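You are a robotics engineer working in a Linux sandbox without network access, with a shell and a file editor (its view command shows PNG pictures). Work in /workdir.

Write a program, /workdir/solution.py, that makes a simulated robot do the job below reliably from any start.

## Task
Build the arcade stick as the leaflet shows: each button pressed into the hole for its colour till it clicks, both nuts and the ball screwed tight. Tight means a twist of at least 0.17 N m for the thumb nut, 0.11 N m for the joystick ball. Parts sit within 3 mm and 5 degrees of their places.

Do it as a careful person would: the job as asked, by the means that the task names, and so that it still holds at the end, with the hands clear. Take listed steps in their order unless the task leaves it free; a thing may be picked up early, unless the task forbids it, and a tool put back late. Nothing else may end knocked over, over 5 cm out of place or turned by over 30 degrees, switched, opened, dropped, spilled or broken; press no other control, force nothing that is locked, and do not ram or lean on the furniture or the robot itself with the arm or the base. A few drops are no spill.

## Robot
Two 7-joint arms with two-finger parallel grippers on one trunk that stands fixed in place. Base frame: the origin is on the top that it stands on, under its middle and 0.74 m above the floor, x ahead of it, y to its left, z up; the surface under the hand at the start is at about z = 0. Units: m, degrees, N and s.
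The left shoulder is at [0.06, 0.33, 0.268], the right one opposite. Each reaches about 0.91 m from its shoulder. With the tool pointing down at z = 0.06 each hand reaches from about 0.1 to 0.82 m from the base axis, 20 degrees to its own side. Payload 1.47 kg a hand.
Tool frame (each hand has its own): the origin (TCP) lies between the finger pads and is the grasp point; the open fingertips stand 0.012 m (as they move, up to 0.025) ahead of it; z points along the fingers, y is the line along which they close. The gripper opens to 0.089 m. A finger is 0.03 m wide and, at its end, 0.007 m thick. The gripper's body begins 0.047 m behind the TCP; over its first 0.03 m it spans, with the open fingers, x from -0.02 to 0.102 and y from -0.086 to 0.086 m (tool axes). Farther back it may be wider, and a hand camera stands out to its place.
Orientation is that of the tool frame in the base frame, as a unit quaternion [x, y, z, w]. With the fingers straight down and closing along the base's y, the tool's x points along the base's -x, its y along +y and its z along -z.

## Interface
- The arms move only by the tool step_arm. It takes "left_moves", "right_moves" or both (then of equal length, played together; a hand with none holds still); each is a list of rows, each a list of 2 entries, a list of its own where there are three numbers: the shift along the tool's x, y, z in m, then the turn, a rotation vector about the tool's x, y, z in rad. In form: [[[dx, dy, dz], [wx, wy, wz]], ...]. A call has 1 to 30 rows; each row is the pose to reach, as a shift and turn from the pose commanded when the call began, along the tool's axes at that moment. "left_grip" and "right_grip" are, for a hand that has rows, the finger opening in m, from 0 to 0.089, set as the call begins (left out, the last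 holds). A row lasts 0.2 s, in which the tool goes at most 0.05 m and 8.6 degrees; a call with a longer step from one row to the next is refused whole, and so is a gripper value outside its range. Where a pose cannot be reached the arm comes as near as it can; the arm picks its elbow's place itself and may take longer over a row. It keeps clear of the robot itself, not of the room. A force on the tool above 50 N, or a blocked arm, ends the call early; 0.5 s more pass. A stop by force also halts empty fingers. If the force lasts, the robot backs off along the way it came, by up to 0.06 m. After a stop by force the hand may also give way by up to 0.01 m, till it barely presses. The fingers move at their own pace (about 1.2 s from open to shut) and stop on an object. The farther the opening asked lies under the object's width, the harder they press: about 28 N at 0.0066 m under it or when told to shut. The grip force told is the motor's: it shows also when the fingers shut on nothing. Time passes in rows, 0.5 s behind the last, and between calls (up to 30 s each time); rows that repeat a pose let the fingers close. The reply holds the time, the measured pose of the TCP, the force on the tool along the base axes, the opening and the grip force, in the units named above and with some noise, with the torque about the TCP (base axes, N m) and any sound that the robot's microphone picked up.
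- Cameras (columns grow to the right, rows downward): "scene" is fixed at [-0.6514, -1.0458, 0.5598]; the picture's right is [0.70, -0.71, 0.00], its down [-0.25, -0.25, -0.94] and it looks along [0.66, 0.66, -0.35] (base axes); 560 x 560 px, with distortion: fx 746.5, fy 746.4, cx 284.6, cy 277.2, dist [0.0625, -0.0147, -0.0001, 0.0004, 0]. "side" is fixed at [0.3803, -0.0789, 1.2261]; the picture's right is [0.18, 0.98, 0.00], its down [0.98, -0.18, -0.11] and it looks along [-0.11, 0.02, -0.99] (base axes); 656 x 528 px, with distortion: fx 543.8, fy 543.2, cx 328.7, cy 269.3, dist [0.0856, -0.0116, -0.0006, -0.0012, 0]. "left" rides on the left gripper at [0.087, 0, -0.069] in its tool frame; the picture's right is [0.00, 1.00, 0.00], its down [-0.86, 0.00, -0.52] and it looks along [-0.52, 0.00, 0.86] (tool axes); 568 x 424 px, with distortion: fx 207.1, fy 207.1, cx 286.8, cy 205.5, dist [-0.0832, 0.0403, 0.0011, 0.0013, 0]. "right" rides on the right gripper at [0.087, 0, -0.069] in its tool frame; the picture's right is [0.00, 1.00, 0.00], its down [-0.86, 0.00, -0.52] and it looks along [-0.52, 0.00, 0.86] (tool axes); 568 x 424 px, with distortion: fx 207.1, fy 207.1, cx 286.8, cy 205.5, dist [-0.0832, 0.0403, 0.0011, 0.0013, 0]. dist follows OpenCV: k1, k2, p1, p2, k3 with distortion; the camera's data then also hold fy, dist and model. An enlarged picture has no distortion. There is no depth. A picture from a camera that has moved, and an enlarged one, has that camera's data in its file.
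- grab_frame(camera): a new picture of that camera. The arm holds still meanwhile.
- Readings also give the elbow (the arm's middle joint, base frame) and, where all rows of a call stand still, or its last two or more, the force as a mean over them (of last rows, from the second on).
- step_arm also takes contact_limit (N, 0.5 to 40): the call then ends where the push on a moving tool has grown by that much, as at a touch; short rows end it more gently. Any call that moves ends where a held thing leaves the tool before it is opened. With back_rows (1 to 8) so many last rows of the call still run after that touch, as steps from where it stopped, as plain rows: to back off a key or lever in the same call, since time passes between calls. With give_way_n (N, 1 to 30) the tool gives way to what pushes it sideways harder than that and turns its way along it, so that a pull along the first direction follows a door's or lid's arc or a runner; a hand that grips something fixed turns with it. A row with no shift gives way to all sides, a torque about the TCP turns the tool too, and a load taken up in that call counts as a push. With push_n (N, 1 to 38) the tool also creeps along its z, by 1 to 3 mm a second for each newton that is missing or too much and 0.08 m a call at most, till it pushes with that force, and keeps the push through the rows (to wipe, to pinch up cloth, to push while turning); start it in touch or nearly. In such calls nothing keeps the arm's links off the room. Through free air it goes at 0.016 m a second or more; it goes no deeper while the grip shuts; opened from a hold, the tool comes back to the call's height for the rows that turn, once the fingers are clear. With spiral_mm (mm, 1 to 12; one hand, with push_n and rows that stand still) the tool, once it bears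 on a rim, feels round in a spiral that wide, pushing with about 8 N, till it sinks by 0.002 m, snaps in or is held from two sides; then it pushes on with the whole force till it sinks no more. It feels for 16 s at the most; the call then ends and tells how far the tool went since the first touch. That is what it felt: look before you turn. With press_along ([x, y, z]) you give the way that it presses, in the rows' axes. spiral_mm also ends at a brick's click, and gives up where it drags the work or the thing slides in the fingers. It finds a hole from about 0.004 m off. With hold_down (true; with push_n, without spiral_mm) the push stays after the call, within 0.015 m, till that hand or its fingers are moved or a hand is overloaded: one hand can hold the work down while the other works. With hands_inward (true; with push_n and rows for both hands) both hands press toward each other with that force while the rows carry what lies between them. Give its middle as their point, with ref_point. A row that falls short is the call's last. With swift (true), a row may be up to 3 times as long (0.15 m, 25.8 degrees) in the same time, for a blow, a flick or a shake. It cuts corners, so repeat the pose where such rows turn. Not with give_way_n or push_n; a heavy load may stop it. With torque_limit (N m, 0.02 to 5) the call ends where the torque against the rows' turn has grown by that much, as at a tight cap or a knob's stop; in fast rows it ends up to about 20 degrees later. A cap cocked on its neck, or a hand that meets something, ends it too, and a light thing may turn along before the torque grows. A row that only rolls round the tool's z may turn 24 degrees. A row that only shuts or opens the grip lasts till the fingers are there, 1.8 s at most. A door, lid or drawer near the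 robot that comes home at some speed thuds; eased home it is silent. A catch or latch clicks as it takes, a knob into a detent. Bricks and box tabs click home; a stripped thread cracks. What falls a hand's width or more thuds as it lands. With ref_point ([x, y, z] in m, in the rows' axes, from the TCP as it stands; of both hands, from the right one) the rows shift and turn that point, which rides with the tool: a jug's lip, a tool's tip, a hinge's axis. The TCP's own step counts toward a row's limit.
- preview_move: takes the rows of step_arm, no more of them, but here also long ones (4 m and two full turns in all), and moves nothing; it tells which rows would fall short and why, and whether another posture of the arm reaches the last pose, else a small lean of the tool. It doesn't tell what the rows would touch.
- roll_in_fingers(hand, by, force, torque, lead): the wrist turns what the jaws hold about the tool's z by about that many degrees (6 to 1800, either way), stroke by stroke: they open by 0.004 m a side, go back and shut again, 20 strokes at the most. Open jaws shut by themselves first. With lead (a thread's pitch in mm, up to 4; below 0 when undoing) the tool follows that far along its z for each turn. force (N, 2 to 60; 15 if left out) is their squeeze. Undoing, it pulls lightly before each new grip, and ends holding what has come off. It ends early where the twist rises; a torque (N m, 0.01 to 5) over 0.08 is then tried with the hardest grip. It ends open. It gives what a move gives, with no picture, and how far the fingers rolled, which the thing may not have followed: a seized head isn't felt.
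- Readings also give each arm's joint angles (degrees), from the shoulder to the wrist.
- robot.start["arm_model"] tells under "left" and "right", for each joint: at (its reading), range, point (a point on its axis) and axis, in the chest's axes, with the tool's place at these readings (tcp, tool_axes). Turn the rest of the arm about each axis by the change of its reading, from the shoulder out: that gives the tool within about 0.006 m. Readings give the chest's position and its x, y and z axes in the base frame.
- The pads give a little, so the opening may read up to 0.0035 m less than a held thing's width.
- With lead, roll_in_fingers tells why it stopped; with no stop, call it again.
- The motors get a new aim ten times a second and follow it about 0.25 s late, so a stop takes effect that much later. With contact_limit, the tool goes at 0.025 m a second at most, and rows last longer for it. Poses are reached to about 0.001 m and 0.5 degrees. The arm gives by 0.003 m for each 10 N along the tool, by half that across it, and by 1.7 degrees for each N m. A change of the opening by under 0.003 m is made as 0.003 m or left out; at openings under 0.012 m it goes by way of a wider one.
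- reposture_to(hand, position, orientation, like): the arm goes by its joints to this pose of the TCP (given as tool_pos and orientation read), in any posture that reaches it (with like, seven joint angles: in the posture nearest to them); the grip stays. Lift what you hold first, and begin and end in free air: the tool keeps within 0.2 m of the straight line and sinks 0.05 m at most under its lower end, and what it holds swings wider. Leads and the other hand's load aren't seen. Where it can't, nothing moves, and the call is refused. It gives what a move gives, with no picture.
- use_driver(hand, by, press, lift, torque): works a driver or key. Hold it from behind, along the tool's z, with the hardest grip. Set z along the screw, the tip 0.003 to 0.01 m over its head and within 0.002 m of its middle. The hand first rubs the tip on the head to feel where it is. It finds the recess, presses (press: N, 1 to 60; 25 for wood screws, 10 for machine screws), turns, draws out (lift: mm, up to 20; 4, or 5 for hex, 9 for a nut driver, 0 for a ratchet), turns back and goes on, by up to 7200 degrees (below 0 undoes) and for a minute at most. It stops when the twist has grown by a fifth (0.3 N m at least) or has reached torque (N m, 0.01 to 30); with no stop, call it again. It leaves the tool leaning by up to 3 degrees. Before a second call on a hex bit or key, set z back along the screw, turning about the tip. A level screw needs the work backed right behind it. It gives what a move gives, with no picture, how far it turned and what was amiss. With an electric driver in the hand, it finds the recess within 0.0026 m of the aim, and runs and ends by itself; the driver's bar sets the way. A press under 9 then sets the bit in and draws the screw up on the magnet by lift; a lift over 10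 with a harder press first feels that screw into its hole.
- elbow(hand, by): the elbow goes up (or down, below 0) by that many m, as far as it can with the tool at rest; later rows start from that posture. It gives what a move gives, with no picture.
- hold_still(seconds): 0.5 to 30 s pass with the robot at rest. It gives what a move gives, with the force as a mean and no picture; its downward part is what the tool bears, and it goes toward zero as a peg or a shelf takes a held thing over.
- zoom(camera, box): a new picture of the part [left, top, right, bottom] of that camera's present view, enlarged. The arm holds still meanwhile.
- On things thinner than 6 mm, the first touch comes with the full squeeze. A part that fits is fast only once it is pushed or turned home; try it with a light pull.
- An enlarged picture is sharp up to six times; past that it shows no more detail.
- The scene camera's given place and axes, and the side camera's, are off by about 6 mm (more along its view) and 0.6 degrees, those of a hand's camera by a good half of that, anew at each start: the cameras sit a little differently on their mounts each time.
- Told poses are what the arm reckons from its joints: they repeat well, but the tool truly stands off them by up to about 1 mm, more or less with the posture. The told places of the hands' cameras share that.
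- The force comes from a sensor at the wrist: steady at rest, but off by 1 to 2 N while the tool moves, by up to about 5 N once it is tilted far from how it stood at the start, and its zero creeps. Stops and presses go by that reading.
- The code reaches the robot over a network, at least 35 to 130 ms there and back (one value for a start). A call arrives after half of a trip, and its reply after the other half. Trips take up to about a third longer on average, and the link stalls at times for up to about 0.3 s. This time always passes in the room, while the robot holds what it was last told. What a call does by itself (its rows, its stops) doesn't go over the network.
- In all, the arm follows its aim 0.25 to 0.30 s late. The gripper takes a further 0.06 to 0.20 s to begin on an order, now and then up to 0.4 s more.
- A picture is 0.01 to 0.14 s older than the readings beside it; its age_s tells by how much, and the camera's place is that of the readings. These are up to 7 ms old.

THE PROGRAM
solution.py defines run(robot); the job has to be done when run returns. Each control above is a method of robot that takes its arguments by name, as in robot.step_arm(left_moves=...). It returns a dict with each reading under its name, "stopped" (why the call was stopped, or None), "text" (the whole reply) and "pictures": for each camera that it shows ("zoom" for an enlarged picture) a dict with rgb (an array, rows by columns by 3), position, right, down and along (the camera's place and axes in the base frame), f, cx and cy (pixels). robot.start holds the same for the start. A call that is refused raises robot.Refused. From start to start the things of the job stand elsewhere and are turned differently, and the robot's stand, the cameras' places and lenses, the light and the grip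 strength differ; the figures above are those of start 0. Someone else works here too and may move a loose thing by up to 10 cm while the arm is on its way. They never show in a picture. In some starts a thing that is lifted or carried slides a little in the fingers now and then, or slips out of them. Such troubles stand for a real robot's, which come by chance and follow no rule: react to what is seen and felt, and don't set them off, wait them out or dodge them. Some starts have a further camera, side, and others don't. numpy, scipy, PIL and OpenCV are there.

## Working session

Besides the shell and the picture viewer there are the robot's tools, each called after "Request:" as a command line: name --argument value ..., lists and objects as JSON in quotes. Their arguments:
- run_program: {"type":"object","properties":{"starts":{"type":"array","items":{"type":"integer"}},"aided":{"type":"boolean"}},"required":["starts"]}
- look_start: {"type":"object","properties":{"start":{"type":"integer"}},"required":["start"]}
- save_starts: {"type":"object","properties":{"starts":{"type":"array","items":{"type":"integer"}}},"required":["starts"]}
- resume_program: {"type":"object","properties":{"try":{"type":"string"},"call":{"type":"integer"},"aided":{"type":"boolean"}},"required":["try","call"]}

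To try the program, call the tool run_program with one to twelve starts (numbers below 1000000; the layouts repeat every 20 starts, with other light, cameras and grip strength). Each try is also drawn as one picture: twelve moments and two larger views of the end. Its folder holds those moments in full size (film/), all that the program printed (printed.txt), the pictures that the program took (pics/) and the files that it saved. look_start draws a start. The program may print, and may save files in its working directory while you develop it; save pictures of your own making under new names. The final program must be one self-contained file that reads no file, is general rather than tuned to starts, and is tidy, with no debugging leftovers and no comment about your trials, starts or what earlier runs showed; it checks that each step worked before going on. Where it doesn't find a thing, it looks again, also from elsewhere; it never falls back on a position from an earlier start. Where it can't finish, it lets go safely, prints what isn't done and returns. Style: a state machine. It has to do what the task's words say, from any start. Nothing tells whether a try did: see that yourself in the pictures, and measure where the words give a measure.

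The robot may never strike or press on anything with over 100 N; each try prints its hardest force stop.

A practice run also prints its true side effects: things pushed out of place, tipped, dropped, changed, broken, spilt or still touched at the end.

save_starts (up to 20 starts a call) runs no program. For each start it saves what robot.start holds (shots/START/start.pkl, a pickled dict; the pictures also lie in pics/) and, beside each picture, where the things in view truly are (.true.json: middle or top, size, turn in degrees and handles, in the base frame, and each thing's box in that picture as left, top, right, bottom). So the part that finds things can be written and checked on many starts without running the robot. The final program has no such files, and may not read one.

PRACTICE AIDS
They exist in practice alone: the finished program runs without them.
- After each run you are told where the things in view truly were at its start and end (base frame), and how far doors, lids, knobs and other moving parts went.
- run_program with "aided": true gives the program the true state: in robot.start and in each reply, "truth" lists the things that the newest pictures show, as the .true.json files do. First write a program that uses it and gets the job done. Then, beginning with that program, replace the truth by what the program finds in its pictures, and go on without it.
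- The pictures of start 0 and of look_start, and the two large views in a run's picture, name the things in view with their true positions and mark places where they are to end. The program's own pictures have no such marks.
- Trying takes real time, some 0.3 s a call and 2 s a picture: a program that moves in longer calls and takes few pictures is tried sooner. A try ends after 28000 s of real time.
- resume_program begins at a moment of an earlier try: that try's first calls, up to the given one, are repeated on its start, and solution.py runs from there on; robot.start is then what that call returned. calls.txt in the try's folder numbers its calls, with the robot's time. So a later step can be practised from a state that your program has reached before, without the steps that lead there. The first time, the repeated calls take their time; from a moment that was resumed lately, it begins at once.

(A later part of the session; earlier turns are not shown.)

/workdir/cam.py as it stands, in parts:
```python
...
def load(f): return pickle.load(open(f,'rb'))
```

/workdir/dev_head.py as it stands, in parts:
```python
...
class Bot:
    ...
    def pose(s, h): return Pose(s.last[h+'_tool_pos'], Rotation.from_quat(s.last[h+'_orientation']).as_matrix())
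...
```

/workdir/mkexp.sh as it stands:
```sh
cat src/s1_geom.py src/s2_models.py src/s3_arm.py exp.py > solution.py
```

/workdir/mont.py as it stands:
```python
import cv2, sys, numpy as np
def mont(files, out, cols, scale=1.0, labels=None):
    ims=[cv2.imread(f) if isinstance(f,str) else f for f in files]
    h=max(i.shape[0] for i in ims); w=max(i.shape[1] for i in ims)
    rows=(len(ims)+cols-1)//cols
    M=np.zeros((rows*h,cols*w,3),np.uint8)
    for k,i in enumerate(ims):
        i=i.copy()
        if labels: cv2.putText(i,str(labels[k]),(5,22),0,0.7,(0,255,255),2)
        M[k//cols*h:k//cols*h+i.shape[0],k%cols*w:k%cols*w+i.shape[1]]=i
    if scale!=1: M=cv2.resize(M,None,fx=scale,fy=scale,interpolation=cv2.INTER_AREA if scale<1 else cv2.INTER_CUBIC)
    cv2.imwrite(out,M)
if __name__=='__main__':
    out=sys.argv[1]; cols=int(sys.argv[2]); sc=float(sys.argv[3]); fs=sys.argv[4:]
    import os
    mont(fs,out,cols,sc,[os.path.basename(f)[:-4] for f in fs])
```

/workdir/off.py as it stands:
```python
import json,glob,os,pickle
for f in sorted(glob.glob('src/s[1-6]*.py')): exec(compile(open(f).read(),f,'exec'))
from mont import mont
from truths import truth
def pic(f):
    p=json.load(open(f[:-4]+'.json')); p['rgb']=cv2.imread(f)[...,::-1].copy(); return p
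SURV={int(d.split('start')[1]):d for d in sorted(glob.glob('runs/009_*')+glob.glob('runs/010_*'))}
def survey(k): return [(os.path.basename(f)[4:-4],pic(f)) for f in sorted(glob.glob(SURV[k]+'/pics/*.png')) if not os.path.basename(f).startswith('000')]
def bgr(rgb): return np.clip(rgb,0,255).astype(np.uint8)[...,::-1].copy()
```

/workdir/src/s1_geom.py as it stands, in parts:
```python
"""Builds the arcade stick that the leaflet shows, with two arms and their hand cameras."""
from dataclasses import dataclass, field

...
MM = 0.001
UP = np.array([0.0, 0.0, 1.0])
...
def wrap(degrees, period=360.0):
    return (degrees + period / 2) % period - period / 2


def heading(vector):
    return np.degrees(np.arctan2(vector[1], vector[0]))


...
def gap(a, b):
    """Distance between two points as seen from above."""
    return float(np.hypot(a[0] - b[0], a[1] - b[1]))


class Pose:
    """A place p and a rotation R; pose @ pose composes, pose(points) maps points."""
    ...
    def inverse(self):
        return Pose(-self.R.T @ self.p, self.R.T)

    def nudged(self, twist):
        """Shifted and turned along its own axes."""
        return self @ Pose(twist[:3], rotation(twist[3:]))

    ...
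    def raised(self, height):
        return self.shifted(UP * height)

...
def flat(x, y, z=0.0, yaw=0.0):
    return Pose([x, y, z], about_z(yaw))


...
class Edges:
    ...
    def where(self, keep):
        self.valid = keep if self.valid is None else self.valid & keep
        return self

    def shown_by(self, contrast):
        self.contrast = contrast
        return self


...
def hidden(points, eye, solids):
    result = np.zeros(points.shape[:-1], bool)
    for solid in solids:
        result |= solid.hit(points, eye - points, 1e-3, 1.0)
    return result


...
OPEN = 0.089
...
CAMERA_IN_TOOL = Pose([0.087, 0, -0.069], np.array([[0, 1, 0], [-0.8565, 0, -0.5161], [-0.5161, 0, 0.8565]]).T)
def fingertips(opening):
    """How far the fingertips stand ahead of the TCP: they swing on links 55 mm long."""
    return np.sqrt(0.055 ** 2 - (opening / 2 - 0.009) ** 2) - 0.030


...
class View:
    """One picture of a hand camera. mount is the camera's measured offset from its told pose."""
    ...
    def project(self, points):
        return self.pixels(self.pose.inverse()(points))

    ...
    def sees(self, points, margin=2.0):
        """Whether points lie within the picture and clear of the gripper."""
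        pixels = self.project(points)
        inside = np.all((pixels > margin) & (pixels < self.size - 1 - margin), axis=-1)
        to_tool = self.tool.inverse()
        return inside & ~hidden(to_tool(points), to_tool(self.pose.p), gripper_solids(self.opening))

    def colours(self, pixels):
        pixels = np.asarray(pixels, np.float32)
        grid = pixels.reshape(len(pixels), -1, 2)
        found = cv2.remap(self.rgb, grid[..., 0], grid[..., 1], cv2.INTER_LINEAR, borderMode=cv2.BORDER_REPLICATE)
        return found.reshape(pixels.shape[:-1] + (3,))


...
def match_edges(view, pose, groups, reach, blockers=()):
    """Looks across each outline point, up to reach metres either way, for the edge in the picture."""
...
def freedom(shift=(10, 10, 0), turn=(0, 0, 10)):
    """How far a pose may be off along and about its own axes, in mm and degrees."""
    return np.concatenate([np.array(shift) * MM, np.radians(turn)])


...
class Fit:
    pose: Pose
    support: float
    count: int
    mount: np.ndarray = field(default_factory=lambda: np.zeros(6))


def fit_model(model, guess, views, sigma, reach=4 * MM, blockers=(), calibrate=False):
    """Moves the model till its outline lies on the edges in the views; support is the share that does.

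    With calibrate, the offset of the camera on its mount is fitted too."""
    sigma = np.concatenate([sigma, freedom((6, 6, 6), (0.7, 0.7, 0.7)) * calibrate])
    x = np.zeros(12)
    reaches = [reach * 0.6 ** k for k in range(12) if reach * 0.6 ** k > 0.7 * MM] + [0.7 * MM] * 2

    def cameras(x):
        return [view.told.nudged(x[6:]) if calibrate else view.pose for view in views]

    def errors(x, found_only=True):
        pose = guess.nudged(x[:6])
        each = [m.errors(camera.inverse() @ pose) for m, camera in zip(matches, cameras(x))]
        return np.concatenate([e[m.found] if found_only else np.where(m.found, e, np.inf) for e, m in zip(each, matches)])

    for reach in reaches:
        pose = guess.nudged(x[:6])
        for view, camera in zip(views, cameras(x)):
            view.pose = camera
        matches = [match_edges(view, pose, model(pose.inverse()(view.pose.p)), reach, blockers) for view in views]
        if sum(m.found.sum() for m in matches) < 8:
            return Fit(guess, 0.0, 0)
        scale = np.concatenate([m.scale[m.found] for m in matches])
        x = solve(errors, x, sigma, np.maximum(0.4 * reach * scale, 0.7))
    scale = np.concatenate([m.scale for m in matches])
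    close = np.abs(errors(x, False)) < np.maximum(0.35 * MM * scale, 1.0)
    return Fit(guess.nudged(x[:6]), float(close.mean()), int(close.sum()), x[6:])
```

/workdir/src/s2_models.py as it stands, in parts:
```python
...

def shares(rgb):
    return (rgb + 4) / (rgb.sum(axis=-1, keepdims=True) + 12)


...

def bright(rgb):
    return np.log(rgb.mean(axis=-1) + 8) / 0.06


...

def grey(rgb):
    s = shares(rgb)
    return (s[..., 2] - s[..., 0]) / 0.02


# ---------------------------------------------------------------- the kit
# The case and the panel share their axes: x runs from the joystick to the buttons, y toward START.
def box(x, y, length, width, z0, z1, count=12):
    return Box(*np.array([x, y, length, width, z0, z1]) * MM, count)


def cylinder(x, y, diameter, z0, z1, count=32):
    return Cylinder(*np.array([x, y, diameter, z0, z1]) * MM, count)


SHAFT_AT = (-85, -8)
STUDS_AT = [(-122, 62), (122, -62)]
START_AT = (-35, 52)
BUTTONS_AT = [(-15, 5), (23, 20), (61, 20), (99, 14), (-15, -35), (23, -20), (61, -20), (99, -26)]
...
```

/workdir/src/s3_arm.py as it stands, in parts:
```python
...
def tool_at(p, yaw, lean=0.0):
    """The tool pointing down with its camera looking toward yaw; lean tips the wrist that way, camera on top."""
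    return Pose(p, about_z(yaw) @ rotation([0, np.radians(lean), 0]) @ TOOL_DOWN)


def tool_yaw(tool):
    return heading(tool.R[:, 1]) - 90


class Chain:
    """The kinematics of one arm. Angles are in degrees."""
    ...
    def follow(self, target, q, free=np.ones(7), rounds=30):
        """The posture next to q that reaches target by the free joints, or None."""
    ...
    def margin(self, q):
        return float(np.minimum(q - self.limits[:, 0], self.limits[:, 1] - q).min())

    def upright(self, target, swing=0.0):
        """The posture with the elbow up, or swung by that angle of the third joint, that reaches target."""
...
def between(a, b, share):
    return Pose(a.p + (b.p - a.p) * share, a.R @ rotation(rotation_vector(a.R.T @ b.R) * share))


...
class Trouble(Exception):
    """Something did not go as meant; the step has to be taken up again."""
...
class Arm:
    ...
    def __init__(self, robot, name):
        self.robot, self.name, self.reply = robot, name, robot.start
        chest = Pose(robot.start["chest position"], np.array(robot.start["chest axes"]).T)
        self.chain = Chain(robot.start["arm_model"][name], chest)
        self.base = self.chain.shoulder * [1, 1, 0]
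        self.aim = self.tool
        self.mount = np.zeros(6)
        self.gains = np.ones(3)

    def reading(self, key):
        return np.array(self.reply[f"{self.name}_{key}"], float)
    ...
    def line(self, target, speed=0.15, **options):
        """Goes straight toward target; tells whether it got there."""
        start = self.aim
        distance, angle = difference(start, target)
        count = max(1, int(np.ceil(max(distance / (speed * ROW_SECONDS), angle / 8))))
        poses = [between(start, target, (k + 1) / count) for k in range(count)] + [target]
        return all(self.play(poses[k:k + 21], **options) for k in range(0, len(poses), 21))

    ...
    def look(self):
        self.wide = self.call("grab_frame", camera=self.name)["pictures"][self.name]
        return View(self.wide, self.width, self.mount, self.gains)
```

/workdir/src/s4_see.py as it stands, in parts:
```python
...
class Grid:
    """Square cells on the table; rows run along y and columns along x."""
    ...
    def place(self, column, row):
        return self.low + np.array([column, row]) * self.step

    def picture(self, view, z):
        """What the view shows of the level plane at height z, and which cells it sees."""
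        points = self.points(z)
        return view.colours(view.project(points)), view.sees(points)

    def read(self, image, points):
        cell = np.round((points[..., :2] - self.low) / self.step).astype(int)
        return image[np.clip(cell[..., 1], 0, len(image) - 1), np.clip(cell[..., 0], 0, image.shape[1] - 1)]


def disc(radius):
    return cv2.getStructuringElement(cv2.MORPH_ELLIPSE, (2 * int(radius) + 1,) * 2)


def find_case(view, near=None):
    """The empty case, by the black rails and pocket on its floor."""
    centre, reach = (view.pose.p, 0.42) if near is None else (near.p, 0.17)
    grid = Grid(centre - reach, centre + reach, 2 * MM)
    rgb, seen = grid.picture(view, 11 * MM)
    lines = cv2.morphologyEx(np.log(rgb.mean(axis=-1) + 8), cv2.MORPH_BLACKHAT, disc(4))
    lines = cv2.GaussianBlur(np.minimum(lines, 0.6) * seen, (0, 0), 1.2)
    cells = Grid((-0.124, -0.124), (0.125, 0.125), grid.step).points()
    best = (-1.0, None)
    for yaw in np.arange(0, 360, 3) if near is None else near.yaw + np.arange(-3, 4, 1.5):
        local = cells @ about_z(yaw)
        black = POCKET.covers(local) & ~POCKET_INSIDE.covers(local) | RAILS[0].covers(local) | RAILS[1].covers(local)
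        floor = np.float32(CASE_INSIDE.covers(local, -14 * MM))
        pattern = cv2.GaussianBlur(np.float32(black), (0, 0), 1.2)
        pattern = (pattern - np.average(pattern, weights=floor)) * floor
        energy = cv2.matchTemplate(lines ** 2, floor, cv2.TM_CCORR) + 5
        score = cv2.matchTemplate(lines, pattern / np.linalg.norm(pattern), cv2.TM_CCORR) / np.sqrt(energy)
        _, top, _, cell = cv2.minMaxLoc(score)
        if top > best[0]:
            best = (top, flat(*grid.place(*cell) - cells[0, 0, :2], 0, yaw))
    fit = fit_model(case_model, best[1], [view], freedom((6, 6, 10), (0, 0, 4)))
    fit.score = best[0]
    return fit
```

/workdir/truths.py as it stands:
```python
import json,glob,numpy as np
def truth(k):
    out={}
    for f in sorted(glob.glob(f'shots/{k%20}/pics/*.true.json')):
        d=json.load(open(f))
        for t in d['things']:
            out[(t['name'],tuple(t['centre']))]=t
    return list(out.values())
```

```bash
cd /workdir
python3 - <<'EOF'
exec(open('off.py').read())
from collections import defaultdict
D=defaultdict(list); CASES={}
for k in SURV:
    S=survey(k); vs=[View(p,OPEN) for h,p in S]; fs=[find_case(v) for v in vs]
    case=max(fs,key=lambda f:f.count*(f.support>.8)).pose; CASES[k]=flat(round(case.p[0]*20)/20,round(case.p[1]*20)/20,0,-90)
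    for (h,p),v in zip(S,vs):
        g=Grid((.1,case.p[1]-.5),(.55,case.p[1]+.5),.005); rgb,seen=g.picture(v,0)
        if seen.mean()<.3: continue
        c=rgb[seen]; m=(c[:,0]>c[:,1])&(c[:,1]>c[:,2])&(c[:,2]<.75*c[:,0])&(c[:,0]>70); w=np.median(c[m],0)
        gains=np.array([160,132,92])/w
        for t in truth(k):
            P=np.array(t['centre'])*[1,1,0]+UP*(t['foot_top_z'][1]); n=t['name']
            if 'joy' in n: P[2]=.036
            if 'board' in n: P[2]=t['centre'][2]-.005
            if not v.sees(P[None],15)[0] or gap(P,v.pose.p)>.3: continue
            r={'joy':.018,'cir':.026,'but':.065,'dus':.013,'thu':.007,'sha':.004}.get(n[:3],.007)
            ring=P+r*np.array([[np.cos(a),np.sin(a),0] for a in np.arange(12)*np.pi/6])
            D[n].append(np.median(v.colours(v.project(ring)),0)*gains)
        D['wood']+=list(c[m][::300]*gains)
        wt=[t for t in truth(k) if 'wash' in t['name']][0]; P=flat(*wt['centre'][:2],.008,wt['yaw'])([[-.12,0,0]])
        if v.sees(P,15)[0]: D['strip'].append(v.colours(v.project(P))[0]*gains)
pickle.dump({k:(c.p,c.R) for k,c in CASES.items()},open('my/cases.pkl','wb'))
img=np.full((700,900,3),60,np.uint8)
for n,c in D.items():
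    c=np.array(c); s=shares(c); a=s[:,0]-s[:,2]; b=s[:,1]-(s[:,0]+s[:,2])/2
    print(f"{n:22s} n{len(c):4d} rgb",np.median(c,0).round(),'warm',np.percentile(a,[2,10,50,90,98]).round(2),'green',np.percentile(b,[2,10,50,90,98]).round(2),'lum',np.percentile(c.mean(1),[2,50,98]).round())
    for ci,x,y in zip(c,a,b): cv2.circle(img,(int(300+x*900),int(350-y*900)),3,tuple(int(u) for u in np.clip(ci[::-1]*1.3,0,255)),-1)
cv2.line(img,(300,0),(300,700),(0,0,0)); cv2.line(img,(0,350),(900,350),(0,0,0)); cv2.imwrite('my/a.png',img)
EOF
```

```text
shaft sleeve           n  30 rgb [117.  53.  39.] warm [0.18 0.22 0.34 0.46 0.47] green [-0.19 -0.18 -0.1  -0.07 -0.02] lum [ 47.  68. 120.]
dust washer            n  36 rgb [156.  47.  41.] warm [0.4  0.42 0.45 0.49 0.49] green [-0.23 -0.23 -0.2  -0.18 -0.17] lum [73. 81. 89.]
thumb nut              n  57 rgb [141. 130. 115.] warm [-0.01  0.01  0.04  0.08  0.1 ] green [-0.01  0.    0.01  0.01  0.02] lum [ 90. 126. 244.]
orange arcade button   n  59 rgb [194. 106.  38.] warm [0.27 0.39 0.45 0.47 0.48] green [-0.04 -0.03 -0.03 -0.01 -0.  ] lum [ 94. 113. 142.]
teal arcade button     n  58 rgb [ 45. 140. 133.] warm [-0.3  -0.29 -0.26 -0.17 -0.1 ] green [0.08 0.1  0.15 0.16 0.16] lum [ 72. 108. 145.]
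white arcade button    n  51 rgb [201. 198. 190.] warm [0.01 0.01 0.02 0.03 0.04] green [0.   0.   0.01 0.01 0.01] lum [138. 197. 239.]
purple arcade button   n  49 rgb [111.  72. 142.] warm [-0.1  -0.09 -0.08 -0.06 -0.02] green [-0.17 -0.17 -0.16 -0.11 -0.08] lum [ 87. 109. 147.]
start button           n  30 rgb [154.  50.  44.] warm [0.28 0.31 0.41 0.46 0.46] green [-0.22 -0.21 -0.19 -0.14 -0.09] lum [ 66.  84. 109.]
wood                   n1887 rgb [160. 132.  92.] warm [0.1  0.14 0.17 0.19 0.24] green [-0.02  0.01  0.01  0.02  0.02] lum [ 67. 128. 180.]
strip                  n  54 rgb [111.  85.  59.] warm [0.18 0.18 0.2  0.21 0.22] green [-0.01 -0.01 -0.    0.    0.  ] lum [74. 86. 96.]
joystick unit          n  36 rgb [117. 114. 105.] warm [0.01 0.02 0.03 0.04 0.05] green [0.   0.   0.01 0.01 0.01] lum [ 89. 112. 164.]
circuit board          n  29 rgb [42. 86. 50.] warm [-0.07 -0.07 -0.04 -0.03 -0.03] green [0.19 0.19 0.21 0.23 0.23] lum [55. 59. 72.]
button panel           n  18 rgb [51. 63. 89.] warm [-0.19 -0.19 -0.16 -0.12 -0.1 ] green [-0.04 -0.04 -0.03 -0.02 -0.01] lum [58. 68. 96.]
```

View /workdir/my/a.png

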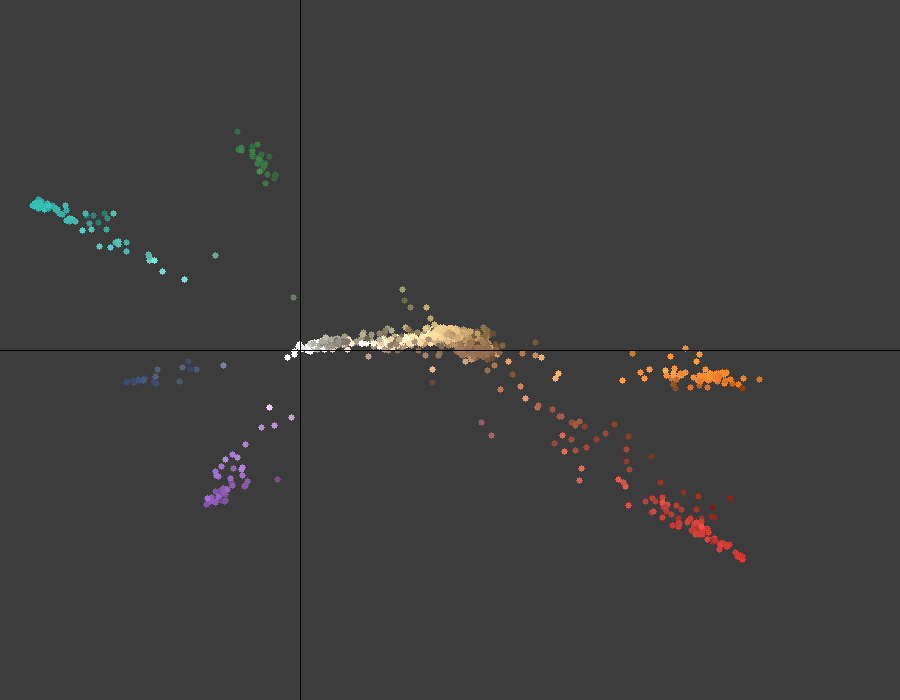

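```bash
cd /workdir && python3 - <<'EOF'
s=open('src/s2_models.py').read()
a=s.index('def shares'); b=s.index('def bright')
s=s[:a]+'''TABLE_RGB = np.array([160.0, 132.0, 92.0])
HUES = {"wood": (0.17, 0.01), "grey": (0.02, 0.005), "orange": (0.44, -0.025), "red": (0.40, -0.18),
        "teal": (-0.24, 0.14), "green": (-0.04, 0.20), "navy": (-0.15, -0.03), "purple": (-0.08, -0.15)}


def chroma(rgb):
    """Warmth and greenness, which don't change with shade."""
    return rgb @ np.float32([[1, -0.5], [0, 1], [-1, -0.5]]) / (rgb.sum(axis=-1, keepdims=True) + 12)


def hue_masks(rgb):
    nearest = np.argmin(np.linalg.norm(chroma(rgb)[..., None, :] - np.float32(list(HUES.values())), axis=-1), axis=-1)
    return {name: nearest == k for k, name in enumerate(HUES)}


def tinted(name):
    return lambda rgb: -np.linalg.norm(chroma(rgb) - HUES[name], axis=-1) / 0.04


def grey(rgb):
    return -chroma(rgb)[..., 0] / 0.02


'''+s[b:]
a=s.index('def grey(rgb):\n    s = shares'); b=s.index('# ---------------------------------------------------------------- the kit')
s=s[:a]+s[b:]
s+='''

PLATE = box(0, 0, 280, 160, -4, 0, (30, 18))
HOLES = {at: cylinder(*at, size, -4, 0, int(size)) for size, places in
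         ((30.2, BUTTONS_AT), (24, [START_AT]), (22, [SHAFT_AT]), (7.5, STUDS_AT)) for at in places}


def panel_model(eye):
    """The panel's frame lies in its upper face."""
    return [edges.shown_by(tinted("navy"))
            for edges in [PLATE.outline(eye)] + [hole.outline(eye, True) for hole in HOLES.values()]]


CARD = box(0, 0, 144, 76, 0, 1.6, (24, 14))
CARD_HOLES = [cylinder(x, 28, 6, 0, 1.6, 16) for x in (-62, 62)]
BLOCK = box(0, 0, 32, 16, 1.6, 13.6, (8, 4))


def board_model(eye):
    green = tinted("green")
    card = [CARD.outline(eye)] + [hole.outline(eye, True) for hole in CARD_HOLES]
    return ([edges.where(~hidden(edges.points, eye, [BLOCK])).shown_by(green) for edges in card]
            + [BLOCK.outline(eye).shown_by(lambda rgb: -green(rgb))])


BODY = box(0, 0, 54, 54, 0, 36.5, 14)
SHAFT = [cylinder(0, 0, 9, 36.5, 69), cylinder(0, 0, 6, 69, 78)]


def joystick_model(eye):
    """A black box with a metal top."""
    top = BODY.ring(BODY.z1)
    front = np.sum(top.outward * (eye - top.points), axis=1) > 0
    back = BODY.ring(BODY.z1).where(~front & ~hidden(top.points, eye, SHAFT))
    return [top.where(front).shown_by(bright), back.shown_by(grey), BODY.outline(eye).where(front).shown_by(darkest)]
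'''
open('src/s2_models.py','w').write(s)
s=open('src/s1_geom.py').read()
s=s.replace('''def fit_model(model, guess, views, sigma, reach=4 * MM, blockers=(), calibrate=False):''','''def fit_model(model, guess, views, sigma, reach=4 * MM, blockers=(), mount=None):''')
s=s.replace('''    With calibrate, the offset of the camera on its mount is fitted too."""
    sigma = np.concatenate([sigma, freedom((6, 6, 6), (0.7, 0.7, 0.7)) * calibrate])
    x = np.zeros(12)
''','''    Given a first guess of mount, the offset of the camera on its mount, that is fitted too."""
    calibrate = mount is not None
    sigma = np.concatenate([sigma, freedom((6, 6, 6), (0.7, 0.7, 0.7)) * calibrate])
    x = np.concatenate([np.zeros(6), mount if calibrate else np.zeros(6)])
''')
s=s.replace('''    mount: np.ndarray = field(default_factory=lambda: np.zeros(6))
''','''    mount: np.ndarray = None
''').replace('from dataclasses import dataclass, field','from dataclasses import dataclass')
open('src/s1_geom.py','w').write(s)
s=open('src/s4_see.py').read()
s=s.replace('''    fit = fit_model(case_model, best[1], [view], freedom((6, 6, 10), (0, 0, 4)))
    fit.score = best[0]
    return fit
''','''    fit = fit_model(case_model, best[1], [view], freedom((6, 6, 10), (0, 0, 4)))
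    return fit.pose if fit.support > 0.75 and fit.count > 150 else None


def measure_mount(views, near):
    """The camera's offset on its mount and the case's pose, from views of the case from all sides."""
    seen = [(view, find_case(view, near)) for view in views]
    seen = [(view, pose) for view, pose in seen if pose is not None]
    if len(seen) < 4:
        raise Trouble("the case is not seen from enough sides")
    equations = np.concatenate([np.hstack([-view.told.R, np.eye(3)[:, :2]]) for view, _ in seen])
    x = np.linalg.lstsq(equations, np.concatenate([pose.p for _, pose in seen]), rcond=None)[0]
    fit = fit_model(case_model, flat(*x[3:], 0, seen[0][1].yaw), [view for view, _ in seen],
                    freedom((5, 5, 0), (0, 0, 3)), 2.5 * MM, mount=np.concatenate([x[:3], np.zeros(3)]))
    if fit.support < 0.7:
        raise Trouble("the views of the case don't agree")
    return fit.mount, fit.pose


def table_gains(view, case):
    """The gains that give the table round the case its standard colour."""
    grid = Grid(case.p - [0.15, 0.35, 0], case.p + [0.2, 0.35, 0], 5 * MM)
    rgb, seen = grid.picture(view, 0.0)
    r, g, b = rgb[seen].T
    return TABLE_RGB / np.median(rgb[seen][(r > g) & (g > b) & (b < 0.75 * r) & (r > 60)], axis=0)


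def patches(view, hue, z, radius=0.45):
    """The outlines, as rectangles (pose, length, width), of what has this hue in the plane at height z."""
    grid = Grid(view.pose.p - radius, view.pose.p + radius, 2 * MM)
    rgb, seen = grid.picture(view, z)
    mask = cv2.morphologyEx(np.uint8(hue_masks(rgb)[hue] & seen), cv2.MORPH_OPEN, disc(2))
    found = []
    for outline in cv2.findContours(mask, cv2.RETR_EXTERNAL, cv2.CHAIN_APPROX_SIMPLE)[0]:
        centre, (a, b), angle = cv2.minAreaRect(outline)
        found.append((flat(*grid.place(*centre), z, angle + 90 * (b > a)), max(a, b) * grid.step, min(a, b) * grid.step))
    return found


def best_fit(model, guesses, views, sigma, reach):
    return max((fit_model(model, guess, views, sigma, reach) for guess in guesses), key=lambda fit: fit.count,
               default=Fit(Pose(), 0.0, 0))


def either_way(pose):
    return [pose, pose @ flat(0, 0, 0, 180)]


def find_panel(view):
    guesses = [guess for pose, length, width in patches(view, "navy", 28 * MM)
               if 0.25 < length < 0.31 and 0.14 < width < 0.18 for guess in either_way(pose)]
    return best_fit(panel_model, guesses, [view], freedom((8, 8, 5), (0, 0, 5)), 8 * MM)


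def find_board(view):
    guesses = [guess for pose, length, width in patches(view, "green", 8 * MM)
               if 0.125 < length < 0.165 and 0.06 < width < 0.09 for guess in either_way(pose)]
    return best_fit(board_model, guesses, [view], freedom((8, 8, 8), (8, 8, 5)), 8 * MM)
''')
open('src/s4_see.py','w').write(s)
EOF
cat >> off.py <<'EOF'
CASES={k:Pose(*v) for k,v in pickle.load(open('my/cases.pkl','rb')).items()}
def sviews(k):
    S=survey(k); G={}
    for h,i in(('left',0),('right',7)): G[h]=table_gains(View(S[i][1],OPEN),CASES[k])
    return [View(p,OPEN,np.zeros(6),G[h]) for h,p in S]
def tr(k,name): return [t for t in truth(k) if name in t['name']]
def draw(view,pose,groups,reach=1e-3,blockers=(),s=2):
    im=cv2.resize(bgr(view.rgb),None,fx=s,fy=s,interpolation=cv2.INTER_CUBIC)
    m=match_edges(view,pose,groups,reach,blockers)
    for p,q,f in zip(view.project(pose(m.points)),m.pixels,m.found):
        cv2.circle(im,tuple(np.int32(((p+.5)*s-.5)*16)),20,(0,255,255),-1,cv2.LINE_AA,4)
        if f: cv2.circle(im,tuple(np.int32(((q+.5)*s-.5)*16)),14,(255,0,255),-1,cv2.LINE_AA,4)
    return im
EOF
python3 - <<'EOF'
exec(open('off.py').read())
for k in SURV:
    vs=sviews(k)
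    for name,fn in(('panel',find_panel),('board',find_board)):
        t=tr(k,name)[0]; out=[]
        for v in vs:
            f=fn(v)
            if f.count: out.append(f"{f.support:.2f}/{f.count} {gap(f.pose.p,t['centre'])*1e3:.0f}mm {wrap(f.pose.yaw-t['yaw']):.0f}d t{f.pose.tilt:.0f}")
        print(k,name,t['tilt'],' | '.join(out))
EOF
```

```text
24 panel 0 0.91/311 3mm -0d t0
24 board 0 0.87/113 5mm -1d t2 | 0.84/109 2mm -0d t4
29 panel 0 0.92/340 8mm -0d t0 | 0.92/325 6mm -0d t0 | 0.92/320 5mm 0d t0 | 0.92/361 3mm 0d t0
29 board 8 0.85/109 9mm 179d t9 | 0.75/98 4mm -0d t16 | 0.75/96 6mm -1d t7 | 0.91/112 10mm -1d t8 | 0.92/118 4mm 0d t9 | 0.59/75 4mm 2d t10
21 panel 0 0.95/336 5mm -0d t0
21 board 7 0.78/99 7mm -0d t8 | 0.95/125 6mm -0d t8
23 panel 0 0.94/329 3mm 0d t0
23 board 9 0.80/103 6mm 0d t9 | 0.92/121 4mm 0d t8
25 panel 0 0.93/335 8mm 0d t0 | 0.92/334 5mm -1d t0 | 0.92/352 2mm -0d t0
25 board 11 0.83/105 7mm -0d t11 | 0.87/112 7mm -0d t10 | 0.99/129 7mm -0d t8 | 0.94/120 1mm -1d t11 | 0.94/120 3mm -1d t11 | 0.77/90 12mm 1d t1
26 panel 0 
26 board 0 0.50/56 5mm -174d t5 | 0.84/108 7mm -0d t4 | 0.80/105 3mm 180d t5
31 panel 0 0.94/333 3mm -1d t0 | 0.91/331 3mm -1d t0 | 0.93/348 3mm -0d t0 | 0.92/363 0mm -0d t0
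31 board 0 0.74/98 5mm 0d t1 | 0.75/97 3mm -0d t1 | 0.87/109 7mm 0d t1 | 0.79/99 0mm 0d t1 | 0.86/113 0mm 1d t2 | 0.73/94 4mm 0d t2
35 panel 0 0.93/325 2mm 1d t0
35 board 0 0.89/112 2mm -0d t1 | 0.96/123 4mm 0d t1 | 1.00/132 2mm 0d t0 | 0.97/124 1mm 0d t0
37 panel 0 0.89/239 4mm 0d t0 | 0.96/368 6mm 0d t0
37 board 8 0.66/83 8mm -2d t4 | 0.85/112 5mm 0d t8 | 0.81/104 8mm -0d t9
38 panel 0 0.95/354 1mm -0d t0
38 board 0 0.89/107 4mm 0d t1 | 0.95/124 3mm 0d t1 | 1.00/132 2mm 0d t1 | 0.98/125 6mm 1d t1 | 0.90/115 0mm 0d t1
```

```bash
cd /workdir && python3 - <<'EOF'
s=open('src/s3_arm.py').read()
s=s.replace('''        self.gains = np.ones(3)
''','''        self.gains = np.ones(3)
        self.lens = View(robot.start["pictures"][name], OPEN)
''')
s=s.replace('''        self.wide = self.call("grab_frame", camera=self.name)["pictures"][self.name]
        return View(self.wide, self.width, self.mount, self.gains)
''','''        return View(self.call("grab_frame", camera=self.name)["pictures"][self.name], self.width, self.mount, self.gains)

    def zoom(self, points, margin):
        """An enlarged picture that takes in these points and a margin round them."""
        local = (self.tool @ CAMERA_IN_TOOL).nudged(self.mount).inverse()(np.reshape(points, (-1, 3)))
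        pixels, size = self.lens.pixels(local), self.lens.size
        spare = (margin * self.lens.focal[0] / np.maximum(local[:, 2], 0.02))[:, None]
        low, high = (pixels - spare).min(axis=0), (pixels + spare).max(axis=0)
        extent = size * np.clip(((high - low) / size).max(), 1 / 6, 0.95)
        corner = np.clip((low + high - extent) / 2, 0, size - extent)
        reply = self.call("zoom", camera=self.name, box=[int(v) for v in (*corner, *(corner + extent))])
        return View(reply["pictures"]["zoom"], self.width, self.mount, self.gains)
''')
open('src/s3_arm.py','w').write(s)
EOF
cat > dev.py <<'EOF'


# ---- development wrapper (not part of the final program)
import pickle, base64, zlib, traceback
STATE = None
class Logged:
    def __init__(s, robot):
        s._r = robot; s.Refused = robot.Refused; s.start = dict(robot.start); s.n = 0; s.f = open('log.txt', 'w'); s.t = s.start.get('t', 0)
        if STATE:
            first = STATE['start']; s.n = STATE['call']
            s.start = {**first, **{k: v for k, v in s.start.items() if k != 'pictures'}, 'pictures': first['pictures']}
        global LOG; LOG = s
    def note(s, *a):
        print(*a, file=s.f); s.f.flush()
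    def __getattr__(s, name):
        def call(**k):
            s.n += 1
            h = k.get('hand') or k.get('camera') or ('left' if 'left_moves' in k else 'right')
            opts = {a: (round(b, 4) if isinstance(b, float) else b) for a, b in k.items() if a not in ('hand', 'camera', 'left_moves', 'right_moves', 'position', 'orientation', 'like', 'box')}
            try: r = getattr(s._r, name)(**k)
            except s.Refused as e:
                s.note(f'#{s.n} {name} {h} REFUSED {e}'); raise
            s.t = r.get('t', s.t)
            if name in ('grab_frame', 'zoom'):
                p = dict(r['pictures']['zoom' if name == 'zoom' else h]); del p['rgb']; p['hand'] = h; p['width'] = s.last[h+'_width']
                s.note(f'#{s.n} {s.t:.0f}s {name} {h}')
                PICS[s.n] = p
                cv2.imwrite(f'p{s.n:04d}.png', r['pictures']['zoom' if name == 'zoom' else h]['rgb'][..., ::-1])
                return r
            extra = [l for l in r['text'].split('\n') if not l.startswith(('left_', 'right_', 'chest', 't:', 'left joints', 'right joints'))]
            if h+'_tool_pos' in r:
                s.last = r
                f = lambda v, d: ','.join(f'{x:.{d}f}' for x in v)
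                s.note(f"#{s.n} {s.t:.0f}s {name[:4]} {h[0]} {opts or ''} p {f(np.array(r[h+'_tool_pos'])*1e3, 1)} q {f(r[h+'_joint angles'], 0)} F {f(r[h+'_ft_force'], 1)} Tz {r[h+'_torque'][2]:.2f} w {r[h+'_width']*1e3:.1f}/{r[h+'_finger_force']:.0f}", r['stopped'] or '', *extra)
            else: s.note(f'#{s.n} {name} {h}', *extra)
            return r
        return call
PICS = {}
def note(*a): LOG.note('>>', *a)
def mm(p): return np.round(np.asarray(p)*1e3, 2)
def show(T): return f'{mm(T.p)} yaw {T.yaw:.2f} tilt {T.tilt:.2f}'
_run = run
def run(robot):
    r = Logged(robot); r.last = r.start
    if not STATE: pickle.dump({k: v for k, v in robot.start.items() if k != 'truth'}, open('start.pkl', 'wb'))
    try: _run(r)
    except Exception: print(traceback.format_exc()[-900:]); r.note(traceback.format_exc())
    finally: pickle.dump(PICS, open('pics.pkl', 'wb'))
EOF
python3 - <<'EOF'
exec(open('off.py').read())
for v in sviews(25):
    for p,l,w in patches(v,'red',.017):
        if l>.02 and p.p[0]<.52: print(p.p.round(3),round(l,3),round(w,3))
k=25; case=CASES[k]
s=pickle.load(open('shots/5/start.pkl','rb')); chest=Pose(s['chest position'],np.array(s['chest axes']).T)
ch={h:Chain(s['arm_model'][h],chest) for h in('left','right')}
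print(ch['left'].limits)
def pgrip(A,B,lean,depth=8*MM):
    A,B=np.array([*A,0])*MM,np.array([*B,0])*MM; d=gap(A,B)
    return tool_at((A+B)/2-UP*depth,heading(B-A)+90,lean)@Pose([.015,0,-fingertips(d-.03)])
pairs=[((-15,5),(61,-20)),((-15,5),(23,-20)),((-15,5),(23,20)),((-15,-35),(23,20)),((-15,5),(-15,-35))]
for k in (21,23,24,25,26,29,31,35,37,38):
    t=tr(k,'panel')[0]; P=flat(*t['centre'][:2],.028,t['yaw']); C=CASES[k].raised(.05)
    for A,B in pairs[:3]:
        out=[]
        for a,b in((A,B),(B,A)):
            g=pgrip(a,b,45); qs=[ch['left'].upright(X@g) for X in(P,C)]
            out.append(f"y{tool_yaw(P@g):.0f} "+' > '.join('None' if q is None else ','.join(f'{x:.0f}' for x in q[[0,1,3,4,5,6]]) for q in qs))
        print(k,B,' | '.join(out))
EOF
```

```text
[ 0.405 -0.065  0.017] 0.027 0.025
[ 0.094 -0.141  0.017] 0.032 0.03
[ 0.401 -0.065  0.017] 0.026 0.022
[ 0.094 -0.138  0.017] 0.036 0.032
[ 0.399 -0.063  0.017] 0.032 0.022
[ 0.409 -0.489  0.017] 0.027 0.011
[ 0.508 -0.364  0.017] 0.029 0.012
[ 0.408 -0.473  0.017] 0.04 0.04
[ 0.4   -0.066  0.017] 0.036 0.024
[ 0.403 -0.473  0.017] 0.038 0.038
[ 0.399 -0.069  0.017] 0.024 0.022
[ 0.087 -0.143  0.017] 0.038 0.028
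[ 0.4   -0.475  0.017] 0.04 0.04
[ 0.397 -0.073  0.017] 0.028 0.026
[ 0.084 -0.145  0.017] 0.034 0.03
[ 0.497 -0.37   0.017] 0.024 0.011
[[-175.  175.]
 [-116.  118.]
 [-175.  175.]
 [  -3.  181.]
 [-175.  175.]
 [ -95.  178.]
 [-175.  175.]]
21 (61, -20) y-29 -25,-1,159,-42,60,160 > 31,11,137,9,77,-173 | y-209 -91,-3,162,46,58,-159 > 33,-61,198,-95,11,106
21 (23, -20) y-44 -26,-5,164,-54,55,156 > 35,11,137,1,77,-179 | y-224 -87,5,152,37,63,-160 > 25,-55,213,-15,-23,8
21 (23, 20) y11 -38,14,138,-20,71,167 > 12,6,144,24,72,-163 | y-169 -82,-20,179,87,42,-150 > 68,-24,177,-66,51,144
23 (61, -20) y2 -33,12,141,-23,69,166 > 31,11,137,9,77,-173 | y-178 -82,-16,176,79,45,-152 > 33,-61,198,-95,11,106
23 (23, -20) y-13 -31,9,146,-33,65,161 > 35,11,137,1,77,-179 | y-193 -88,-6,165,62,52,-154 > 25,-55,213,-15,-23,8
23 (23, 20) y42 -49,21,127,-5,77,176 > 12,6,144,24,72,-163 | y-138 -57,-104,218,27,25,-36 > 68,-24,177,-66,51,144
24 (61, -20) y-3 -39,11,142,-32,66,161 > 22,15,132,2,79,-178 | y-183 -92,-5,165,67,50,-154 > 19,-79,213,-19,1,19
24 (23, -20) y-18 -38,8,148,-42,61,157 > 25,13,133,-6,78,176 | y-198 -93,3,154,52,56,-155 > 44,-69,208,63,-8,-55
24 (23, 20) y37 -53,23,123,-12,78,171 > 3,13,134,18,76,-166 | y-143 -71,-15,174,126,30,-156 > 41,-29,180,-86,39,138
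25 (61, -20) y-28 36,11,142,6,72,-176 > 55,44,84,25,91,-152 | y-208 6,-79,204,-129,-20,115 > 80,14,135,-84,39,135
25 (23, -20) y-43 40,10,143,-2,72,179 > 58,47,79,17,97,-160 | y-223 56,-57,219,20,-28,-9 > 74,9,143,-106,29,140
25 (23, 20) y12 16,8,146,20,69,-168 > 47,28,113,45,67,-140 | y-168 72,-27,184,-74,47,148 > 83,25,117,-50,63,139
26 (61, -20) y-17 -33,0,158,-38,61,161 > 31,11,137,9,77,-173 | y-197 -99,-6,165,50,56,-158 > 33,-61,198,-95,11,106
26 (23, -20) y-32 -33,-4,162,-50,57,157 > 35,11,137,1,77,-179 | y-212 -96,2,155,40,61,-160 > 25,-55,213,-15,-23,8
26 (23, 20) y23 -46,14,138,-18,72,168 > 12,6,144,24,72,-163 | y-157 -86,-23,182,93,39,-148 > 68,-24,177,-66,51,144
29 (61, -20) y-38 51,24,122,10,78,-172 > None | y-218 66,-14,173,-136,28,160 > 78,36,102,-72,40,117
29 (23, -20) y-53 55,23,123,1,79,-179 > None | y-233 61,31,185,5,-81,4 > 73,30,112,-90,27,120
29 (23, 20) y2 35,18,131,27,71,-161 > 52,54,69,44,78,-125 | y-178 78,-5,164,-80,45,151 > 81,52,73,-46,74,124
31 (61, -20) y-28 43,20,129,10,76,-172 > 59,68,41,29,105,-140 | y-208 60,-20,179,-128,29,156 > 82,28,115,-74,41,125
31 (23, -20) y-43 46,19,129,2,77,-178 > None | y-223 47,-93,218,-14,10,16 > 77,22,124,-94,29,128
31 (23, 20) y12 25,14,138,27,69,-162 > 53,40,93,47,70,-131 | y-168 73,-8,168,-75,47,152 > 85,41,92,-46,71,132
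35 (61, -20) y4 -40,15,137,-26,69,163 > 22,15,132,2,79,-178 | y-176 -86,-8,169,78,46,-152 > 19,-79,213,-19,1,19
35 (23, -20) y-11 -38,12,142,-37,65,158 > 25,13,133,-6,78,176 | y-191 -90,0,158,61,53,-153 > 44,-69,208,63,-8,-55
35 (23, 20) y44 -54,25,120,-7,80,174 > 3,13,134,18,76,-166 | y-136 -71,-127,222,26,47,-39 > 41,-29,180,-86,39,138
37 (61, -20) y-28 -11,13,140,-29,68,162 > 33,21,121,11,81,-171 | y-208 -60,-7,167,73,48,-153 > 47,-20,174,-126,24,149
37 (23, -20) y-43 -10,9,145,-39,63,157 > 36,21,122,2,82,-178 | y-223 -63,1,157,56,54,-154 > 49,16,188,12,-68,7
37 (23, 20) y12 -25,24,122,-9,79,172 > 17,15,131,27,74,-159 | y-168 -39,-15,174,135,28,-159 > 61,-9,164,-73,47,145
38 (61, -20) y-2 -22,13,139,-18,71,168 > 33,21,121,11,81,-171 | y-182 -63,-23,182,92,40,-149 > 47,-20,174,-126,24,149
38 (23, -20) y-17 -20,10,143,-27,67,163 > 36,21,122,2,82,-178 | y-197 -74,-12,172,70,49,-153 > 49,16,188,12,-68,7
38 (23, 20) y38 -39,20,127,-1,77,179 > 17,15,131,27,74,-159 | y-142 -45,37,187,-5,-89,-5 > 61,-9,164,-73,47,145
```

```bash
cd /workdir && python3 - <<'EOF'
exec(open('off.py').read())
s=pickle.load(open('shots/5/start.pkl','rb')); chest=Pose(s['chest position'],np.array(s['chest axes']).T)
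ch={h:Chain(s['arm_model'][h],chest) for h in('left','right')}
C20={}
for k in range(20):
    st=pickle.load(open(f'shots/{k}/start.pkl','rb')); c=None
    if k+20 in CASES: c=CASES[k+20]
    for h in('left','right','side'):
        if c is None:
            v=View(st['pictures'][h],OPEN)
            if h=='side': v.sees=lambda p,m=2,v=v:np.all((v.project(p)>2)&(v.project(p)<v.size-3),axis=-1)
            c=find_case(v)
    if c is None:
        w=tr(k,'washer')[0]['centre']; c=flat(w[0]-.154,w[1]+.375,0,-90); print(k,'guess',end=' ')
    C20[k]=flat(round(c.p[0]*20)/20,round(c.p[1]*20)/20,0,-90); print(k,c.p[:2].round(3),end='; ')
pickle.dump({k:(c.p,c.R) for k,c in C20.items()},open('my/cases20.pkl','wb')); print()
def pgrip(A,B,lean,depth=8*MM):
    A,B=np.array([*A,0])*MM,np.array([*B,0])*MM; d=gap(A,B)
    return tool_at((A+B)/2-UP*depth,heading(B-A)+90,lean)@Pose([.015,0,-fingertips(d-.03)])
pairs=[((-15,5),(61,-20)),((-15,5),(23,-20)),((-15,5),(23,20)),((-15,5),(61,20)),((-15,-35),(23,20)),((-35,52),(23,-20))]
for k in range(20):
    t=tr(k,'panel')[0]; P=flat(*t['centre'][:2],.028,t['yaw']); C=C20[k].raised(.05)
    path=[P,P.raised(.08)]+[between(P.raised(.08),C.raised(.058),u) for u in(.25,.5,.75,1)]+[C]
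    out=[]
    for A,B in pairs:
        res=[]
        for h in ch:
          for a,b in((A,B),(B,A)):
            g=pgrip(a,b,45)
            for sw in(0,-25,25,-50,50):
                q=ch[h].upright(P@g,sw); m=999
                for X in path:
                    if q is None: m=-99; break
                    q=ch[h].follow(X@g,q,np.array([1,1,0,1,1,1,1]))
                    if q is not None: m=min(m,ch[h].margin(q))
                if q is not None: res.append((m,h[0],'oi'[a!=A],sw))
        m0=max([r for r in res if r[3]==0],default=(-99,'','',0)); m=max(res,default=(-99,'','',0))
        out.append(f"{m0[0]:3.0f}{m0[1]}{m0[2]} {m[0]:3.0f}{m[1]}{m[2]}{m[3]:+d}")
    print(f'{k:2d}',' | '.join(out))
EOF
```

```text
0 [ 0.301 -0.047]; 1 [0.25 0.2 ]; 2 [0.3   0.248]; 3 [0.25 0.2 ]; 4 [0.3  0.25]; 5 [ 0.25 -0.1 ]; 6 [0.25 0.2 ]; 7 [0.301 0.054]; 8 [0.297 0.146]; 9 [ 0.3  -0.25]; 10 [0.251 0.198]; 11 [ 0.25 -0.2 ]; 12 [0.296 0.099]; 13 [0.3   0.148]; 14 [0.298 0.245]; 15 [0.3  0.25]; 16 [0.296 0.152]; 17 [0.3  0.15]; 18 [0.3  0.15]; 19 [0.302 0.148]; 
 0  27ri  32ro+50 |  26ro  35ro+50 |  17ri  19ri+50 |  15ri  28ro+50 |   7lo   9lo+25 |  30ro  37ro+50
 1 -13lo -10lo-50 |  -6lo  -5lo-25 | -26lo -25lo+25 | -24lo -23lo-50 | -38lo  -7lo+50 |   1lo   4lo-25
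 2  -7lo  -1lo-50 |  -1lo   4lo-50 | -21lo  -5lo+50 | -19lo -10lo+50 |  -3lo   5lo+50 |   7lo  12lo-50
 3 -13lo -12lo-50 |  -6lo  -5lo-25 | -26lo  -4lo+50 | -24lo  -7lo+50 |   1lo   4lo+25 |   1lo   4lo-25
 4  -7lo  -2lo-50 |  -1lo   3lo-50 | -21lo  -5lo+50 | -19lo -11lo+50 |  -3lo   2lo+50 |   7lo  11lo-25
 5  17ro  20ro+50 |  24ri  24ri+25 |   7lo  18ro+50 |   8ro  18ro+50 |  13lo  17lo-50 |  26ro  27ri-50
 6 -13lo -12lo-25 |  -6lo  -5lo-25 | -26lo -18lo+50 | -24lo -23lo-50 | -38lo  -7lo+25 |   1lo   4lo-25
 7  28ro  39ro+50 |  33ro  45ro+50 |  33ri  33ri+50 |  32ri  32ri-50 |   2lo   2lo+25 |  37ro  47ro+50
 8 -15lo  -3lo-50 |  -7lo   5lo-50 | -30lo -15lo+50 | -27lo -18lo-50 | -42lo  -0lo+50 |   2lo  14lo-50
 9   5ro   9ro+50 |  11ro  14ro+25 |  14li  25lo+50 |  12lo  26lo+50 |  20lo  24lo+50 |  17ro  19ro+50
10 -13lo -11lo-50 |  -6lo  -5lo-25 | -26lo -16lo+50 | -24lo -23lo-50 | -37li  -5lo+25 |   1lo   4lo-25
11   9ro  13lo+50 |  14ro  14ro-50 |  13lo  20lo+50 |  11lo  21lo+50 |  19lo  20li-50 |  20ri  21ro-50
12 -19lo  -6lo-50 | -11lo  -0lo-50 |  39ri  41ri+50 |  39ri  41ri-50 |   8ri  27ri+50 |  -1lo   9lo-50
13 -15lo  -3lo-50 |  -7lo   5lo-50 | -11li  -2lo+50 |  -8li  -8lo+50 |  17ri  17ri+0 |   2lo  15lo-50
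14  -7lo  -1lo-50 |  -1lo   4lo-50 | -11li  -2lo+50 | -19lo  -7lo+50 |  -0lo   5lo+50 |   7lo  11lo-25
15  -7lo  -2lo-50 |  -1lo   3lo-50 | -21lo  -1lo+50 | -19lo  -5lo+50 |   0lo   5lo+25 |   7lo  11lo-25
16 -15lo  -6lo-50 |  -7lo  -1lo-50 | -30lo  29ri-50 | -27lo -11lo+50 |  17ri  39ri+50 |   2lo   8lo-25
17 -15lo  -3lo-50 |  -7lo   5lo-50 | -10li  -2lo+50 |  -8li  -8lo+50 |  17ri  25ri+25 |   2lo  15lo-50
18 -15lo  -4lo-50 |  -7lo   2lo-50 | -30lo   3lo+50 | -27lo  -1lo+50 |  17ri  36ri+50 |   2lo  10lo-50
19 -15lo  -3lo-50 |  -7lo   3lo-50 | -30lo  -2lo+50 | -27lo  -6lo+50 |  17ri  39ri+50 |   2lo  11lo-50
```

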